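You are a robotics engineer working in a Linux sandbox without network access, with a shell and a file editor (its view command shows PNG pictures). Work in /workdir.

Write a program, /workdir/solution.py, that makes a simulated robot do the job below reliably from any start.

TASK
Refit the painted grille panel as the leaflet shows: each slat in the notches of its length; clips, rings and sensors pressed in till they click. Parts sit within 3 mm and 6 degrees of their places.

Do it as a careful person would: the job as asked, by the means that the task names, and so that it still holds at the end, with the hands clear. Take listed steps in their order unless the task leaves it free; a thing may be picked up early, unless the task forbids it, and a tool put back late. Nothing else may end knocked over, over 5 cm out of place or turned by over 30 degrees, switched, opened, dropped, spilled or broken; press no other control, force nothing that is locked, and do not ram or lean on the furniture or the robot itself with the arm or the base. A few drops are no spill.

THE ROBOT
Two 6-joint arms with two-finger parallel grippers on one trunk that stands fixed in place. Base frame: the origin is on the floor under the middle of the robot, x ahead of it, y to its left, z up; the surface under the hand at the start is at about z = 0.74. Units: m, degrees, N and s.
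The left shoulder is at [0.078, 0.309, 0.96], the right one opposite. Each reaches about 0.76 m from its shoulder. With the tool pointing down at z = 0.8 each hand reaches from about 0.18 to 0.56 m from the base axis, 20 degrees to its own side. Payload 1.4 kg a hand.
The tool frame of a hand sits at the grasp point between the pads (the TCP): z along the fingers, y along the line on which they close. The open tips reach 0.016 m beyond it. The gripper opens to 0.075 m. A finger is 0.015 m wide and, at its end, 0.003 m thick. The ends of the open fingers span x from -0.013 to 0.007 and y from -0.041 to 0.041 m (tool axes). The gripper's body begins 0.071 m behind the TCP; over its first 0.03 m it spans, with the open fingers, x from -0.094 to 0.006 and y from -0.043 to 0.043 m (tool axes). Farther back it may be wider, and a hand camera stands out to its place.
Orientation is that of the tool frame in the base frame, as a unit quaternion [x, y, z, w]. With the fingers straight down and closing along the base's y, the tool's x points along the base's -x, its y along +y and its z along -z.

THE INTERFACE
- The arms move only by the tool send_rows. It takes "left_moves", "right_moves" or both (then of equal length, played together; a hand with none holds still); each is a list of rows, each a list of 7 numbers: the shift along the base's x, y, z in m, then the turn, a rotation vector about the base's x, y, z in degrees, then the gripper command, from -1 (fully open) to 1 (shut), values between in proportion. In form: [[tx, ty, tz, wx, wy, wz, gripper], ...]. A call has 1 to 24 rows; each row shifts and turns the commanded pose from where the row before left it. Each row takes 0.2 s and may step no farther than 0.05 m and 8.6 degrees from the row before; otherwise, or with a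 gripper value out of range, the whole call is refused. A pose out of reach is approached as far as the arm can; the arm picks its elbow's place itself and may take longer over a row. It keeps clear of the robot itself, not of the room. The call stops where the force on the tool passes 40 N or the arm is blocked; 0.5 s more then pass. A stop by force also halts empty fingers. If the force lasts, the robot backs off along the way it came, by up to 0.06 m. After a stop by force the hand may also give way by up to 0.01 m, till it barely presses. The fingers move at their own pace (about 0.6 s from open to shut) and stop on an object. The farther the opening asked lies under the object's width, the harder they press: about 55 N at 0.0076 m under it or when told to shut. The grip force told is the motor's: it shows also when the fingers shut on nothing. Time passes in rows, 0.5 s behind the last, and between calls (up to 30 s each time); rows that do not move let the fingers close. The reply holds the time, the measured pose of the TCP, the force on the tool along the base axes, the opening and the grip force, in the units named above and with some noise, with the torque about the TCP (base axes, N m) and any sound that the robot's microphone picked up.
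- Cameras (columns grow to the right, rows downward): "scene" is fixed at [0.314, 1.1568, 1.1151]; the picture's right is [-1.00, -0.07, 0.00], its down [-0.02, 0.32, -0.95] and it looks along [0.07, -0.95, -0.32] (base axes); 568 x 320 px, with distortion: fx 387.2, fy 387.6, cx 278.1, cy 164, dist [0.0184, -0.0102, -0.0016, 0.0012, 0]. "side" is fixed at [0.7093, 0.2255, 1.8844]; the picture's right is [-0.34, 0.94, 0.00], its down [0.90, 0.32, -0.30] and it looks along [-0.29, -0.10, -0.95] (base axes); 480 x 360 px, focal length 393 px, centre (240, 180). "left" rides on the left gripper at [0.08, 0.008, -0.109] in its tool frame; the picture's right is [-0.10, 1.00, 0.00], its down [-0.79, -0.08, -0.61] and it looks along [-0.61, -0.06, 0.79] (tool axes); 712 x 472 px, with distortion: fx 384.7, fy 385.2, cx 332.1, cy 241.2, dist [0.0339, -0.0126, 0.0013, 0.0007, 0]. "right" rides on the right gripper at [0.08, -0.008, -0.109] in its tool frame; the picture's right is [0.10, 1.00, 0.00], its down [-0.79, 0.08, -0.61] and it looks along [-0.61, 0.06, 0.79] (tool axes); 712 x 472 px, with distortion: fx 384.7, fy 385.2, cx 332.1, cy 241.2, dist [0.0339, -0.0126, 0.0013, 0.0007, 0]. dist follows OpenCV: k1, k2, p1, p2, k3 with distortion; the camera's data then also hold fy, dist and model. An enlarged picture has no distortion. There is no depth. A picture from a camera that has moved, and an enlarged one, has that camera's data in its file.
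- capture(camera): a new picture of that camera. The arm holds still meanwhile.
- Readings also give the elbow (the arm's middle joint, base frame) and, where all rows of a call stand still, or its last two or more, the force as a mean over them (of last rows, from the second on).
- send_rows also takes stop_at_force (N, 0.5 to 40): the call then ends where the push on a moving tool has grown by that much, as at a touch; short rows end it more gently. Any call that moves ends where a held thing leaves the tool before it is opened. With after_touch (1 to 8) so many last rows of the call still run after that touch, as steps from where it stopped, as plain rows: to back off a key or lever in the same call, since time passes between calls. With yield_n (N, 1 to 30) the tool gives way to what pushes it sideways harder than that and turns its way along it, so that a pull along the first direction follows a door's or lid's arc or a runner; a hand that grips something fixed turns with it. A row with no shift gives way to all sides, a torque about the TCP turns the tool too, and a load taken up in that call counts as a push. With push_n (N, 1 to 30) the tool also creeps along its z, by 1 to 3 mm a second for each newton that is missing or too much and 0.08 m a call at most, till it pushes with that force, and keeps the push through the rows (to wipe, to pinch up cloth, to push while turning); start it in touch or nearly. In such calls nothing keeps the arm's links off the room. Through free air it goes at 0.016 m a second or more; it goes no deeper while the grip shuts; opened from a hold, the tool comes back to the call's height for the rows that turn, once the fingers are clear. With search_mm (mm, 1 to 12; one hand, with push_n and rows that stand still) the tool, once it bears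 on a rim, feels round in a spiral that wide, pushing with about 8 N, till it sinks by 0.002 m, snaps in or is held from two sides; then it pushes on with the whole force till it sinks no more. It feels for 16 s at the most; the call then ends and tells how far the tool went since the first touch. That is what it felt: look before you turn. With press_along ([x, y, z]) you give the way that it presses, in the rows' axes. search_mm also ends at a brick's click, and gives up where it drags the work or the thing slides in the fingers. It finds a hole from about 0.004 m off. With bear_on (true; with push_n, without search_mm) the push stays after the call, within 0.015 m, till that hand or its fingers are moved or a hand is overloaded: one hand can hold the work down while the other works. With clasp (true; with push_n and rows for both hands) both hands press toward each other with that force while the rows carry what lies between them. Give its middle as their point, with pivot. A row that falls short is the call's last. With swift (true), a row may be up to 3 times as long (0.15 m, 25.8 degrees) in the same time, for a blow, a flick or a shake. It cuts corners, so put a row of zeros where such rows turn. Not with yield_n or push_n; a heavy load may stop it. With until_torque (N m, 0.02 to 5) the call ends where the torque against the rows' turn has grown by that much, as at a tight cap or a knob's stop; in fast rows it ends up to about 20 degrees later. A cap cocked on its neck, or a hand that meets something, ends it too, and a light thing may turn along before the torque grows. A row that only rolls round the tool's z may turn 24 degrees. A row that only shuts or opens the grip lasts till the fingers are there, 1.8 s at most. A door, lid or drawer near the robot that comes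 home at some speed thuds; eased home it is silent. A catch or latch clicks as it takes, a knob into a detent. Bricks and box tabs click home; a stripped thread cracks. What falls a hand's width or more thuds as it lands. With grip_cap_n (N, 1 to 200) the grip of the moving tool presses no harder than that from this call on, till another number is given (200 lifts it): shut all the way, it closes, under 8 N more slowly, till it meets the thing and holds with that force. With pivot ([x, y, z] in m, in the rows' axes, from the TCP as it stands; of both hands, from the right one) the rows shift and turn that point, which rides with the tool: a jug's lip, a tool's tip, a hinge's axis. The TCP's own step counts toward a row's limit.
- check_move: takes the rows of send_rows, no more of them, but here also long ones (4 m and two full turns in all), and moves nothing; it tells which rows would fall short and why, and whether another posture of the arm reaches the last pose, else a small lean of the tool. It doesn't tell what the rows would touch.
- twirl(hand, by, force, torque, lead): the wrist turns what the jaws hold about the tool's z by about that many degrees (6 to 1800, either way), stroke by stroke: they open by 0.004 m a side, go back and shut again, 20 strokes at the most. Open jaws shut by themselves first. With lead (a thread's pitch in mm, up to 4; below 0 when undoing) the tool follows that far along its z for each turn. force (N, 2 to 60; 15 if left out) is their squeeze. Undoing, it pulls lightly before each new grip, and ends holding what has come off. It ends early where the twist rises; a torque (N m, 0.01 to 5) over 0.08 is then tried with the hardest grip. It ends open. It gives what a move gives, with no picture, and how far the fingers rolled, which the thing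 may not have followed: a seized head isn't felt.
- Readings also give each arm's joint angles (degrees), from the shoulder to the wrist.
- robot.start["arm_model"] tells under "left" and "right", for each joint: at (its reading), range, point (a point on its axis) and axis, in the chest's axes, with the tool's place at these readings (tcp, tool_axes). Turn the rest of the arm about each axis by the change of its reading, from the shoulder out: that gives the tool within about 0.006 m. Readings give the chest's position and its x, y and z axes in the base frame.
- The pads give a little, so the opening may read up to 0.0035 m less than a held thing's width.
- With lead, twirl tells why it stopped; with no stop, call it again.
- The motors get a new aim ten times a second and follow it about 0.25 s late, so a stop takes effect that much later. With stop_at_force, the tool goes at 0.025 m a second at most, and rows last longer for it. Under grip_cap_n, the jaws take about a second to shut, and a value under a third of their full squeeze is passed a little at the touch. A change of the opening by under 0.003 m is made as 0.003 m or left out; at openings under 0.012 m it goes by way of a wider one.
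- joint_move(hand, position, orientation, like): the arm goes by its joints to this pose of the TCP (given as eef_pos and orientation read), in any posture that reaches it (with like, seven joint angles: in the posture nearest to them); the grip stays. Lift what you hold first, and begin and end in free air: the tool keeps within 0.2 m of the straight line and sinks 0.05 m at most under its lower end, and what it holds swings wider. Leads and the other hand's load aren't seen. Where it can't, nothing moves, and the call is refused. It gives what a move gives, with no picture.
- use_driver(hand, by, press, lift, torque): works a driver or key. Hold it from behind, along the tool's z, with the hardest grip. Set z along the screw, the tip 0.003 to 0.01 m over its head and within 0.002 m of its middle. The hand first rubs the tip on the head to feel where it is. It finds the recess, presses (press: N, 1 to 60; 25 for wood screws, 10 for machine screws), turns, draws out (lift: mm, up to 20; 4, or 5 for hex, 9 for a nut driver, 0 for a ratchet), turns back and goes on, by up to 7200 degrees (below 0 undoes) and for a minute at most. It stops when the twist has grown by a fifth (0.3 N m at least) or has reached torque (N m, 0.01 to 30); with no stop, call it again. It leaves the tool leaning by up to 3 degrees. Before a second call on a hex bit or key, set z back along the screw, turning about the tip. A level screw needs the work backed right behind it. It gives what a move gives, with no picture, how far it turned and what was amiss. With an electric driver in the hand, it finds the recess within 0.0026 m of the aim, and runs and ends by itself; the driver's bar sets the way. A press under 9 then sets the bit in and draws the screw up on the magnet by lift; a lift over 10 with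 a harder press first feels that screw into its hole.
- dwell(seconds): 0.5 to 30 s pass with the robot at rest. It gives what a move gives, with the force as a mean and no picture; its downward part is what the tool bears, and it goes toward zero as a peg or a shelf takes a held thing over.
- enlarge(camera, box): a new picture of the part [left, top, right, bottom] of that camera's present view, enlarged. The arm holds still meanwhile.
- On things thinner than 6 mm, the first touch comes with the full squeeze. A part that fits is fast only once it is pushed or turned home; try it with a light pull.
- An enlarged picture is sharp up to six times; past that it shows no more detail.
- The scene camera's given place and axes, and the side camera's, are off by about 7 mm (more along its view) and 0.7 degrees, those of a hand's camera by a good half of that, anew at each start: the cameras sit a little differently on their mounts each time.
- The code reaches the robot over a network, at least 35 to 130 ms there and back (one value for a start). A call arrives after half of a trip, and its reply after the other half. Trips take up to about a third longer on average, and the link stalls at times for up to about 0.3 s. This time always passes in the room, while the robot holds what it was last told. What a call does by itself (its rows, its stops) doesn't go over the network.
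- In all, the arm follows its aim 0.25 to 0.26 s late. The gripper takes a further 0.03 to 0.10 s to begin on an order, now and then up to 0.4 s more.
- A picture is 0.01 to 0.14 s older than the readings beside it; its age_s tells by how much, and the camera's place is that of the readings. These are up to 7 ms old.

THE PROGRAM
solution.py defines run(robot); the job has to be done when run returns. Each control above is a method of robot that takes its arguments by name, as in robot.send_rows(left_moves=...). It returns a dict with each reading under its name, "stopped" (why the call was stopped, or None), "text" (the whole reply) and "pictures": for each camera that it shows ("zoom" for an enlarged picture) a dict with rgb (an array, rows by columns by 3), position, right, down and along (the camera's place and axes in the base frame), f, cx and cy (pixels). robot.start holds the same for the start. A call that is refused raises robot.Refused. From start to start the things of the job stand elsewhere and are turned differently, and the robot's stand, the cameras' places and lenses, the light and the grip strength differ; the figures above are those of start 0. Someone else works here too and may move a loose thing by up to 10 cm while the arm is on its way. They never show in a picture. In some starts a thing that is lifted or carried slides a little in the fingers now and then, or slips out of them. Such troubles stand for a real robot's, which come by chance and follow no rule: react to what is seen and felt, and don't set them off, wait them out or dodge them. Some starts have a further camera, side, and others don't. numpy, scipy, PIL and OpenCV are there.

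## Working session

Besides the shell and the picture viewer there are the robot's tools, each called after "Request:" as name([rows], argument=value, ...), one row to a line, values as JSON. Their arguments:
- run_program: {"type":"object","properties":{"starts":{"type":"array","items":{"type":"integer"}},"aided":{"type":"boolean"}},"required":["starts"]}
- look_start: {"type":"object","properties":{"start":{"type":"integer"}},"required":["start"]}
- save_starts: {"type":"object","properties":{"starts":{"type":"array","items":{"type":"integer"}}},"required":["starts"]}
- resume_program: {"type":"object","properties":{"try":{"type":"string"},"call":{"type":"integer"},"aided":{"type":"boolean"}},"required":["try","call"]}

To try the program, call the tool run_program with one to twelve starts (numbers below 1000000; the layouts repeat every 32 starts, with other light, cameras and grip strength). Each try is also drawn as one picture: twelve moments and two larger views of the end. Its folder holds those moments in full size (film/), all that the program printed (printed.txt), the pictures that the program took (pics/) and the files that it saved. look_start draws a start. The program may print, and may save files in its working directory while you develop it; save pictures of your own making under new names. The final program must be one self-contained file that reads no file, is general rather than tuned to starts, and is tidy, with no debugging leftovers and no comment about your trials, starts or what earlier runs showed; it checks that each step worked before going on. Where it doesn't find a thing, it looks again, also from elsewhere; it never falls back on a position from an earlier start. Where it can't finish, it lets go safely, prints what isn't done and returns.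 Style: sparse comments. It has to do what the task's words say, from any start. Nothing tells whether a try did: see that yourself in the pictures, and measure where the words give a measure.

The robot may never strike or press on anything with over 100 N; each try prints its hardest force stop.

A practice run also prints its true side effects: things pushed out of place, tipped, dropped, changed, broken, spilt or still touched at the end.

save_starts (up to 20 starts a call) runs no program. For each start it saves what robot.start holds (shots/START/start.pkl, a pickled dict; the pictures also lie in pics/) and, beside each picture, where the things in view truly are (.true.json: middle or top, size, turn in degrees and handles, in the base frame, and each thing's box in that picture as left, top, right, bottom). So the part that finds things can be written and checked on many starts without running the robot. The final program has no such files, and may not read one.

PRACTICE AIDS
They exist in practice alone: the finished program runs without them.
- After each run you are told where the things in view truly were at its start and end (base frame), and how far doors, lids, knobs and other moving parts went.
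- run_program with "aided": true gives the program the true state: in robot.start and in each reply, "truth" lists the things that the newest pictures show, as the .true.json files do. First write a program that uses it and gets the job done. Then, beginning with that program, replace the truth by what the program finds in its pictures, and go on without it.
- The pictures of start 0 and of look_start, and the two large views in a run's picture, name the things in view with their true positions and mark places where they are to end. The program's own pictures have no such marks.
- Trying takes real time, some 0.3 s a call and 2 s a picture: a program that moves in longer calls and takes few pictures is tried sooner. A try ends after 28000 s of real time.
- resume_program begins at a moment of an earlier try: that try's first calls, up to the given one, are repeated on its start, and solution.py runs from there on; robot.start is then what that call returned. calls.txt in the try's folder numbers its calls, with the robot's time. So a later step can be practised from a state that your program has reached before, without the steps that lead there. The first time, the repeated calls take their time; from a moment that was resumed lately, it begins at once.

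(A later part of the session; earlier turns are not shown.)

View /workdir/tmp/a.png

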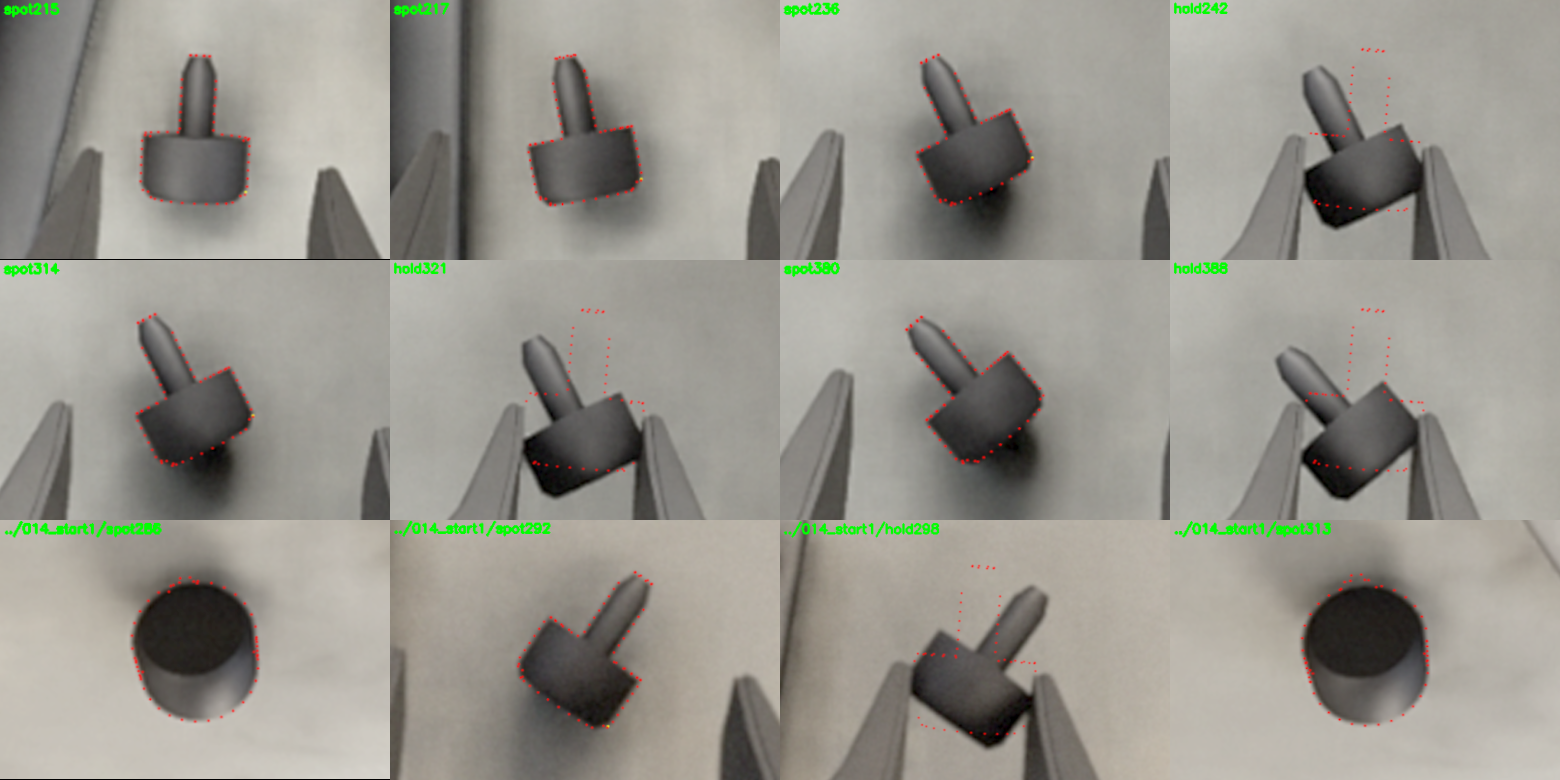

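```bash
cd /workdir; wc -l src/*; cat src/a_geom.py src/b_shapes.py
```

```text
   106 src/a_geom.py
   352 src/b_shapes.py
   281 src/c_vision.py
   281 src/d_search.py
   260 src/e_arm.py
    96 src/f_plan.py
   245 src/g_bench.py
   103 src/h_grasp.py
   285 src/i_hands.py
   170 src/j_job.py
  2179 total
"""Refits the grille panel: slats, side trims, clips, fog lights, rings and sensors, in the leaflet's order."""
import contextlib
import functools
import itertools

import cv2
import numpy as np
from scipy.optimize import linear_sum_assignment
from scipy.spatial import ConvexHull
from scipy.spatial.transform import Rotation

cv2.setNumThreads(1)
MM = 1e-3
DEG = np.pi / 180
UP = np.array([0.0, 0.0, 1.0])


# ---------------------------------------------------------------- poses

def unit(v):
    v = np.asarray(v, float)
    return v / np.maximum(np.linalg.norm(v, axis=-1, keepdims=True), 1e-12)


def norm(v):
    return float(np.linalg.norm(v))


def rot(vector):
    return cv2.Rodrigues(np.array(vector, float))[0]


def rotvec(R):
    return Rotation.from_matrix(R).as_rotvec()


def pose(R=None, p=(0, 0, 0)):
    T = np.eye(4)
    if R is not None:
        T[:3, :3] = R
    T[:3, 3] = p
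    return T


def shift(x=0.0, y=0.0, z=0.0):
    offset = np.stack(np.broadcast_arrays(x, y, z), -1)
    T = np.zeros(offset.shape[:-1] + (4, 4)) + np.eye(4)
    T[..., :3, 3] = offset
    return T


def raised(T, height):
    return shift(0, 0, height) @ T


def frame(axes, origin):
    u, _, vt = np.linalg.svd(np.array(axes, float).T)
    return pose(u @ vt, origin)


def turn(axis, angle):
    """Turns about x, y or z (0, 1, 2), for one angle or many."""
    T = np.zeros(np.shape(angle) + (4, 4)) + np.eye(4)
    i, j = (axis + 1) % 3, (axis + 2) % 3
    T[..., i, i] = T[..., j, j] = np.cos(angle)
    T[..., j, i], T[..., i, j] = np.sin(angle), -np.sin(angle)
    return T


def spin(angle):
    return turn(2, angle)


def inv(T):
    return np.linalg.inv(T)


def apply(T, points):
    origin = T[..., None, :3, 3] if np.ndim(points) > 1 else T[..., :3, 3]
    return np.asarray(points, float) @ T[..., :3, :3].swapaxes(-1, -2) + origin


def nudge(T, step):
    """T shifted by step[:3] and turned about its own origin by step[3:], both in the outer axes."""
    return pose(rot(step[3:]) @ T[:3, :3], T[:3, 3] + step[:3])


def gap(A, B):
    """The step that nudges A onto B."""
    return np.concatenate([B[..., :3, 3] - A[..., :3, 3], rotvec(B[..., :3, :3] @ A[..., :3, :3].swapaxes(-1, -2))], -1)


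def heading(v):
    return float(np.arctan2(v[1], v[0]))


def wrap(angle, period=2 * np.pi):
    return (angle + period / 2) % period - period / 2


def angle_between(a, b):
    return float(np.arccos(np.clip(unit(a) @ unit(b), -1, 1)))


def turn_onto(a, b):
    return rot(unit(np.cross(a, b)) * angle_between(a, b))


# ---------------------------------------------------------------- shapes (given in mm)

PLAIN, DARK, WHITE, CHROME = range(4)
FACES = 20


def facets(corners):
    planes = ConvexHull(corners).equations
    planes = planes[np.unique(planes.round(5) + 0.0, axis=0, return_index=True)[1]]
    return planes[np.arange(FACES) % len(planes)]


class Shape:
    """Convex solids with a tone each, and points along the edges that a camera may see."""

    def __init__(self):
        self.edges, self.corners, self.tones = [], [], []

    def solid(self, corners, tone=PLAIN):
        self.corners.append(np.array(corners, float) * MM)
        self.tones.append(tone)

    def prism(self, outline, low, high, tone=PLAIN):
        self.solid([(x, y, z) for x, y in outline for z in (low, high)], tone)

    def line(self, a, b, step, out=(0, 0, 0), bulge=0.0, margin=1.0):
        """With a bulge, this is the axis of a rounded edge, of which only the outline shows."""
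        a, b = np.array(a, float), np.array(b, float)
        length = norm(b - a)
        count = max(int(round((length - 2 * margin) / step)), 1)
        for s in margin + (np.arange(count) + 0.5) * (length - 2 * margin) / count:
            self.edges.append(np.r_[(a + (b - a) * s / length) * MM, unit(b - a), out, bulge * MM])

    def circle(self, r, z, count, at=(0, 0), span=(0, 2 * np.pi)):
        for a in span[0] + (np.arange(count) + 0.5) * (span[1] - span[0]) / count:
            c, s = np.cos(a), np.sin(a)
            self.edges.append(np.r_[np.array([at[0] + r * c, at[1] + r * s, z]) * MM, -s, c, 0, 0, 0, 0, 0])

    def drum(self, r0, z0, r1, z1, tone, at=(0, 0)):
        a = np.arange(16) * np.pi / 8
        self.solid([(at[0] + r * np.cos(b), at[1] + r * np.sin(b), z) for r, z in ((r0, z0), (r1, z1)) for b in a], tone)

    def flanks(self, r, z0, z1, step, at=(0, 0)):
        for side in (1, -1):
            self.line((*at, z0), (*at, z1), step, bulge=side * r, margin=0.5)

    def bar(self, x, y, z, tone, step, rounding=0.0, skip=()):
        self.solid(list(itertools.product(x, y, z)), tone)
        inner = np.array([x, y, z], float) + [rounding, -rounding]
        for axis in range(3):
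            u, v = [k for k in range(3) if k != axis]
            for i, j in itertools.product((0, 1), (0, 1)):
                out = np.zeros(3)
                out[[u, v]] = 2 * i - 1, 2 * j - 1
                if any(out @ face > 0 for face in skip):
                    continue
                a = np.zeros(3)
                a[[u, v]] = inner[u, i], inner[v, j]
                b = a.copy()
                a[axis], b[axis] = inner[axis]
                self.line(a, b, step if norm(b - a) > 30 else 1.8, out, rounding, margin=0.5)

    def done(self):
        self.edges = np.array(self.edges).reshape(-1, 10)
        self.tones = np.array(self.tones)
        self.planes = np.array([facets(c) for c in self.corners])
        self.middles = np.array([c.mean(0) for c in self.corners])
        self.radii = np.array([np.linalg.norm(c - c.mean(0), axis=1).max() for c in self.corners])
        self.hull = np.vstack(self.corners)
        self.hull = self.hull[ConvexHull(self.hull).vertices]
        self.middle = (self.hull.min(0) + self.hull.max(0)) / 2
        self.radius = np.linalg.norm(self.hull - self.middle, axis=1).max()
        self.points = np.vstack([self.hull, self.edges[self.edges[:, 9] < 2.5 * MM, :3][::3]])
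        return self


# The world's frame is the panel's: origin in the middle of its top face, x away from the robot, y to the left.
TABLE = -30 * MM
TALLEST = TABLE + 34 * MM
NOTCH_X = (-39, -13, 13, 39)
NOTCH_DEPTH = 10
BOSSES = [(x, side * (110 + x / 4)) for side in (1, -1) for x in (-57, 57)]
BOSS_HEIGHT = 6
FOG_HOLES = [(22, 181), (22, -181)]
SENSOR_HOLES = [(-44, 166), (-44, -166)]


def panel_shape():
    s = Shape()
    for side in (1, -1):
        def at(x, y, z=0):
            return x, side * (y + x / 4), z

        for z, step in ((0, 9), (-22, 20)):
            s.line((75, 0, z), (75, side * 203, z), step)
            s.line((-75, 0, z), (-75, side * 181, z), step)
            s.line((58, side * 220, z), (-14, side * 220, z), step * 0.6)
            s.line((-28, side * 215.64, z), (-65, side * 195.45, z), step * 0.6)
        for x in (53, -53):
            s.line((x, 0, 0), at(x, 98), 8)
        walls = [-53] + [x + d for x in NOTCH_X for d in (-5.8, 5.8)] + [53]
        for a, b in zip(walls[::2], walls[1::2]):
            s.line(at(a, 98), at(b, 98), 3.5, margin=1.5)
            s.prism([at(x, y)[:2] for x in (a, b) for y in (98, 113)], -22, 0)
        for x in NOTCH_X:
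            end = side * (110.8 + x / 4)
            s.line((x - 5.8, end, 0), (x + 5.8, end, 0), 3, margin=1.5)
            for wall in (x - 5.8, x + 5.8):
                s.line(at(wall, 98), (wall, end, 0), 3, margin=1.5)
        s.prism([at(x, y)[:2] for x in (-53, 53) for y in (98, 113)], -22, -NOTCH_DEPTH - 0.5, DARK)
        s.prism([at(-75, 112)[:2], at(75, 112)[:2], (75, side * 220), (-20, side * 220), (-75, side * 190)], -22, 0)
        s.prism([(side * x, y * (113 + side * x / 4)) for x in (53, 75) for y in (1, -1)], -22, 0)
    s.prism([(x, y * (98 + x / 4)) for x in (53, -53) for y in (1, -1)], -22, -19.5, DARK)
    s.prism([(x, y) for x in (91, -91) for y in (236, -236)], -30, -22)
    for x, y in ((80, 60), (80, -60), (-80, 60), (-80, -60), (0, 225), (0, -225)):
        dx, dy = (5, 12) if x else (12, 5)
        s.prism([(x + i * dx, y + j * dy) for i in (1, -1) for j in (1, -1)], -22, -12)
    for xy in BOSSES:
        s.drum(5.8, 0, 5.8, BOSS_HEIGHT, DARK, xy)
        s.circle(5.8, 0, 10, xy)
        s.circle(5.6, BOSS_HEIGHT - 0.2, 10, xy)
    for xy in FOG_HOLES:
        s.circle(21.3, 0, 32, xy)
    for xy in SENSOR_HOLES:
        s.circle(8, 0, 16, xy)
    return s.done()


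def slat_shape(half):
    s = Shape()
    cap = half - 16
    s.bar((-cap, cap), (-5, 5), (0, 18), DARK, 14, 0.8, skip=[UP])
    s.bar((-cap, cap), (-4.8, 4.8), (18, 22), CHROME, 14, 1.3, skip=[-UP])
    for side in (1, -1):
        s.bar(sorted((side * (cap - 2), side * half)), (-5, 5), (0, 10), DARK, 14, 0.8, skip=[(-side, 0, 0)])
        s.line((-cap, 5 * side, 18.4), (cap, 5 * side, 18.4), 14)
        s.line((side * cap, -5, 18.4), (side * cap, 5, 18.4), 1.6)
    return s.done()


def trim_shape():
    s = Shape()
    s.prism([(x * a, y * b) for x in (1, -1) for y in (1, -1) for a, b in ((71, 7.4), (67.4, 11))], 0, 6, CHROME)
    for side in (1, -1):
        for z in (0, 6):
            s.line((-65, side * 11, z), (65, side * 11, z), 6)
            s.line((side * 71, -5, z), (side * 71, 5, z), 3)
            s.circle(6.6, z, 16, (side * 58.75, 0))
    for k, (x, y) in enumerate(((1, 1), (-1, 1), (-1, -1), (1, -1))):
        s.circle(6, 6, 2, (x * 65, y * 5), (k * np.pi / 2, (k + 1) * np.pi / 2))
    s.bar((-40, 40), (-8.75, 8.75), (6, 16), CHROME, 8, 2.0, skip=[-UP])
    return s.done()


def turned_shape(profile, tones, rims, flanks):
    """A body of revolution from (radius, height) pairs."""
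    s = Shape()
    for (low, high), tone in zip(profile, tones):
        s.drum(*low, *high, tone)
    for r, z in rims:
        s.circle(r, z, int(np.clip(3 * r, 8, 36)))
    for r, low, high in flanks:
        s.flanks(r, low, high, 1.4 if r < 12 else 2.5)
    return s.done()


def clip_shape():
    return turned_shape([((1.8, 0), (3, 3)), ((3, 3), (3, 14)), ((9.5, 14), (9.5, 23.6)), ((9.5, 23.6), (7.7, 25))], [DARK] * 4,
                        [(1.8, 0), (3, 3), (9.5, 14), (9.5, 23.6), (7.7, 25)], [(3, 3, 14), (9.5, 14, 23.6)])


def fog_shape():
    return turned_shape([((19, 0), (20.4, 1.6)), ((20.4, 1.6), (20.4, 16)), ((24, 16), (24, 24.6)), ((24, 24.6), (22.4, 26.1)),
                         ((18.5, 26.1), (13, 31)), ((13, 31), (4, 34))], [DARK] * 4 + [CHROME] * 2,
                        [(19, 0), (20.4, 1.6), (24, 16), (24, 24.6), (22.4, 26.1), (18.5, 26.1)], [(20.4, 1.6, 16), (24, 16, 24.6)])


def sensor_shape():
    return turned_shape([((7, 0), (7.5, 1)), ((7.5, 1), (7.5, 16)), ((11, 16), (11, 25)), ((11, 25), (9.7, 26))], [DARK] * 2 + [WHITE] * 2,
                        [(7, 0), (7.5, 1), (11, 16), (11, 25)], [(7.5, 1, 16), (11, 16, 25)])


def ring_shape():
    s = Shape()
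    for k in range(12):
        for section in (((25.7, 0), (29, 0), (29, 10), (25.7, 10)), ((20.5, 10), (29, 10), (29, 11), (27.3, 14), (20.5, 14))):
            s.solid([(r * np.cos(a), r * np.sin(a), z) for r, z in section for a in (k * np.pi / 6, (k + 1) * np.pi / 6)], CHROME)
    for r, z in ((29, 0), (29, 10.6), (27.3, 14), (19.8, 14), (19.8, 10), (24.8, 0)):
        s.circle(r, z, 36)
    s.flanks(29, 0, 10.6, 2.5)
    return s.done()


def box_shape(x, y, z):
    s = Shape()
    s.solid(list(itertools.product(x, y, z)))
    return s.done()


def leaflet_shape():
    s = Shape()
    lean = np.array([np.sin(35 * DEG), 0, np.cos(35 * DEG)])
    corners = [up * lean + (0, y, 2) for up, y in ((0, -212), (0, 212), (298, 212), (298, -212))]
    s.solid(corners + [(x, y, 0) for x in (0, 171) for y in (-215, 215)])
    for k in range(4):
        s.line(corners[k - 1], corners[k], 14)
    return s.done()


def stand_shape():
    """The beam that carries the arms, and their upper links, in the base frame."""
    s = Shape()
    s.prism([(x, y) for x in (-120, 163) for y in (-435, 435)], 800, 863, DARK)
    for y in (-300, 300):
        s.drum(80, 863, 80, 1100, DARK, (60, y))
    return s.done()


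# A finger in its tool frame, from the tip up: z, x of its back edge, thickness. Its front edge is at x = 6.3.
FINGER = ((16, -7.3, 2.9), (-11.9, -30, 7.7), (-34.7, -52, 17.2), (-48, -76, 28), (-52, -94, 30), (-71, -94, 30))


def hand_shape(width):
    s = Shape()
    for side in (1, -1):
        def at(x, y, z):
            return x, side * (y + width / MM / 2), z

        for pair in zip(FINGER, FINGER[1:]):
            s.solid([at(x, y, min(z, 15.3)) for z, back, thick in pair for x in (6.3, back) for y in (0, thick)], DARK)
        s.line(at(6.3, 2.86, 15.3), at(6.3, 7.65, -11.9), 2.5, margin=3)
        s.line(at(6.3, 7.65, -11.9), at(6.3, 14.3, -27.9), 2.5, margin=2)
        for y in (1.0, 1.45, 1.9):
            s.line(at(6.3, y - 0.2, 15.3), at(6.3, y + 0.2, 15.3), 1, margin=0)
        s.line(at(4.5, 0, 15.3), at(-7.3, 0, 15.3), 2.2, margin=1.5)
        s.line(at(-7.3, 0, 15.3), at(-35.6, 0.92, -19.7), 3, margin=4)
    s.prism([(x, y) for x in (-94, 9) for y in (-47, 47)], -88, -59, DARK)
    return s.done()


def hand_points(width, eye):
    """Points all over the hand, its wrist and its camera; the last column is 1 for those that keep a wider berth."""
    levels, backs, thicks = np.array(FINGER)[::-1].T
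    points = []
    for z in (16, 12, 8, 3, -3, -11, -22, -34, -43, -52):
        back, thick = np.interp(z, levels, backs), np.interp(z, levels, thicks)
        for x in np.linspace(back, 6.3, int((6.3 - back) / (6 if z > 0 else 14)) + 2):
            points += [(x, side * (y + width / MM / 2), z, z < -20) for side in (1, -1) for y in (0, thick)]
    points += [(x, y, -59, 1) for x in np.linspace(-94, 9, 7) for y in np.linspace(-47, 47, 7)]
    points += [(x, y, -88, 1) for x in (-94, -44, 9) for y in (-47, 0, 47)]
    points += [(36 * np.cos(a) - 44, 36 * np.sin(a), z, 1) for a in np.arange(8) * np.pi / 4 for z in (-115, -150, -190)]
    x, y, z = eye / MM + (7.5, 0, -9.5)
    points += [(x + a, y + b, z + c, 1) for a, c in ((16, -2), (2, 16), (-16, 2), (-2, -16)) for b in (12, 0, -12)]
    points += [(a, y, z + 4, 1) for a in (10, 25, 40, 55)]
    return np.array(points, float) * (MM, MM, MM, 1)


class Scene:
    """Placed shapes, for rays and distances."""

    def __init__(self, placed):
        planes = []
        for shape, T in placed:
            normals = shape.planes[..., :3] @ T[:3, :3].T
            planes.append(np.dstack([normals, shape.planes[..., 3] - normals @ T[:3, 3]]))
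        self.planes = np.concatenate(planes)
        self.middles = np.vstack([apply(T, shape.middles) for shape, T in placed])
        self.radii = np.concatenate([shape.radii for shape, _ in placed])
        self.tones = np.concatenate([shape.tones for shape, _ in placed])
        self.owners = np.concatenate([np.full(len(shape.radii), k) for k, (shape, _) in enumerate(placed)])

    def cast(self, eye, rays, grow=0.0):
        """Depth, tone and owner of what each unit ray meets first. A solid round the eye doesn't count."""
        grow = np.broadcast_to(grow, self.radii.shape)
        offset = self.middles - eye
        along = rays @ offset.T
        ray, solid = np.nonzero((offset ** 2).sum(1) - along ** 2 < (self.radii + 2 * np.abs(grow)) ** 2)
        room = grow[:, None] - self.planes[..., :3] @ eye - self.planes[..., 3]
        slope = np.einsum("pfk,pk->pf", self.planes[solid, :, :3], rays[ray])
        t = room[solid] / np.where(np.abs(slope) < 1e-12, 1e-12, slope)
        enter = np.where(slope < 0, t, -1).max(1)
        hit = (enter < np.where(slope >= 0, t, 9).min(1)) & (enter > 0.03)
        depths = np.full(along.shape, np.inf)
        depths[ray[hit], solid[hit]] = enter[hit]
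        first = depths.argmin(1)
        depth = depths.min(1)
        met = np.isfinite(depth)
        return depth, np.where(met, self.tones[first], PLAIN), np.where(met, self.owners[first], -1)


class Kind:
    """A kind of part. It is taken across width, with the pads above floor, at one of slides along its x.
    It meets the rim of its seat at entry over the seated height. All in mm. The first of its rests is the usual one."""

    def __init__(self, name, shape, seats, rests, width, floor, entry, slides=(0,), clicks=False):
        self.name, self.shape, self.seats, self.clicks = name, shape, seats, clicks
        self.width, self.floor, self.entry, self.slides = width * MM, floor * MM, entry * MM, np.array(slides) * MM
        self.round = len(slides) == 1
        self.ends = shape.middle + np.outer((0.5, -0.5), np.ptp(shape.hull, axis=0) * np.eye(3)[2 if self.round else 0])
        self.rests = []
        for T in rests:
            middle = apply(T, shape.middle)
            self.rests.append(shift(-middle[0], -middle[1], -apply(T, shape.hull)[:, 2].min()) @ T)

    def apart(self, A, B):
        """How far the ends of a part at A are from those of one at B, whichever way round."""
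        here, there = apply(A, self.ends), apply(B, self.ends)
        return min(np.linalg.norm(here - ends, axis=1).max() for ends in (there, there[::-1]))


def seat(x, y, z, angle=0.0):
    return shift(x * MM, y * MM, z * MM) @ spin(angle)


PANEL, LEAFLET, STAND = panel_shape(), leaflet_shape(), stand_shape()
UPRIGHT, UPSIDE_DOWN, ON_SIDE, LYING, PROPPED = np.eye(4), turn(0, np.pi), turn(0, np.pi / 2), turn(1, np.pi / 2), turn(1, 77 * DEG)
SLATS = [Kind(name + " slat", slat_shape(110 + x / 4), [seat(x, 0, -NOTCH_DEPTH, np.pi / 2)], [UPRIGHT, ON_SIDE],
              width=10, floor=7, entry=NOTCH_DEPTH, slides=np.array([48, 60, 72]) + x / 4)
         for name, x in zip(("shortest", "short", "long", "longest"), NOTCH_X)]
TRIM = Kind("side trim", trim_shape(), [seat(0, 110 * side, 0, side * np.arctan(0.25)) for side in (1, -1)], [UPRIGHT],
            width=17.5, floor=8.5, entry=BOSS_HEIGHT, slides=(27, 14, 0))
CLIP = Kind("push clip", clip_shape(), [seat(x, y, -6.5) for x, y in BOSSES], [LYING, UPSIDE_DOWN],
            width=19, floor=15, entry=12.5, clicks=True)
FOG = Kind("fog light", fog_shape(), [seat(x, y, -16) for x, y in FOG_HOLES], [UPRIGHT, PROPPED], width=48, floor=17.5, entry=16)
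RING = Kind("fog light ring", ring_shape(), [seat(x, y, 0) for x, y in FOG_HOLES], [UPRIGHT], width=58, floor=2.5, entry=10, clicks=True)
SENSOR = Kind("parking sensor", sensor_shape(), [seat(x, y, -16) for x, y in SENSOR_HOLES], [UPRIGHT, PROPPED, UPSIDE_DOWN],
              width=22, floor=17.5, entry=16, clicks=True)
FAMILIES = [SLATS, [TRIM], [CLIP], [FOG], [RING], [SENSOR]]
KINDS = [kind for family in FAMILIES for kind in family]


class Part:
    """A part is astray when it lies on anything but the bare table."""

    def __init__(self, kind, T, score=1.0, astray=False):
        self.kind, self.T, self.score, self.astray = kind, T, score, astray
        self.sight, self.edges = 0.0, 0.0
        self.seat = None

    @property
    def shape(self):
        return self.kind.shape

    @property
    def middle(self):
        return apply(self.T, self.shape.middle)

    @property
    def corners(self):
        return apply(self.T, self.shape.hull)
```

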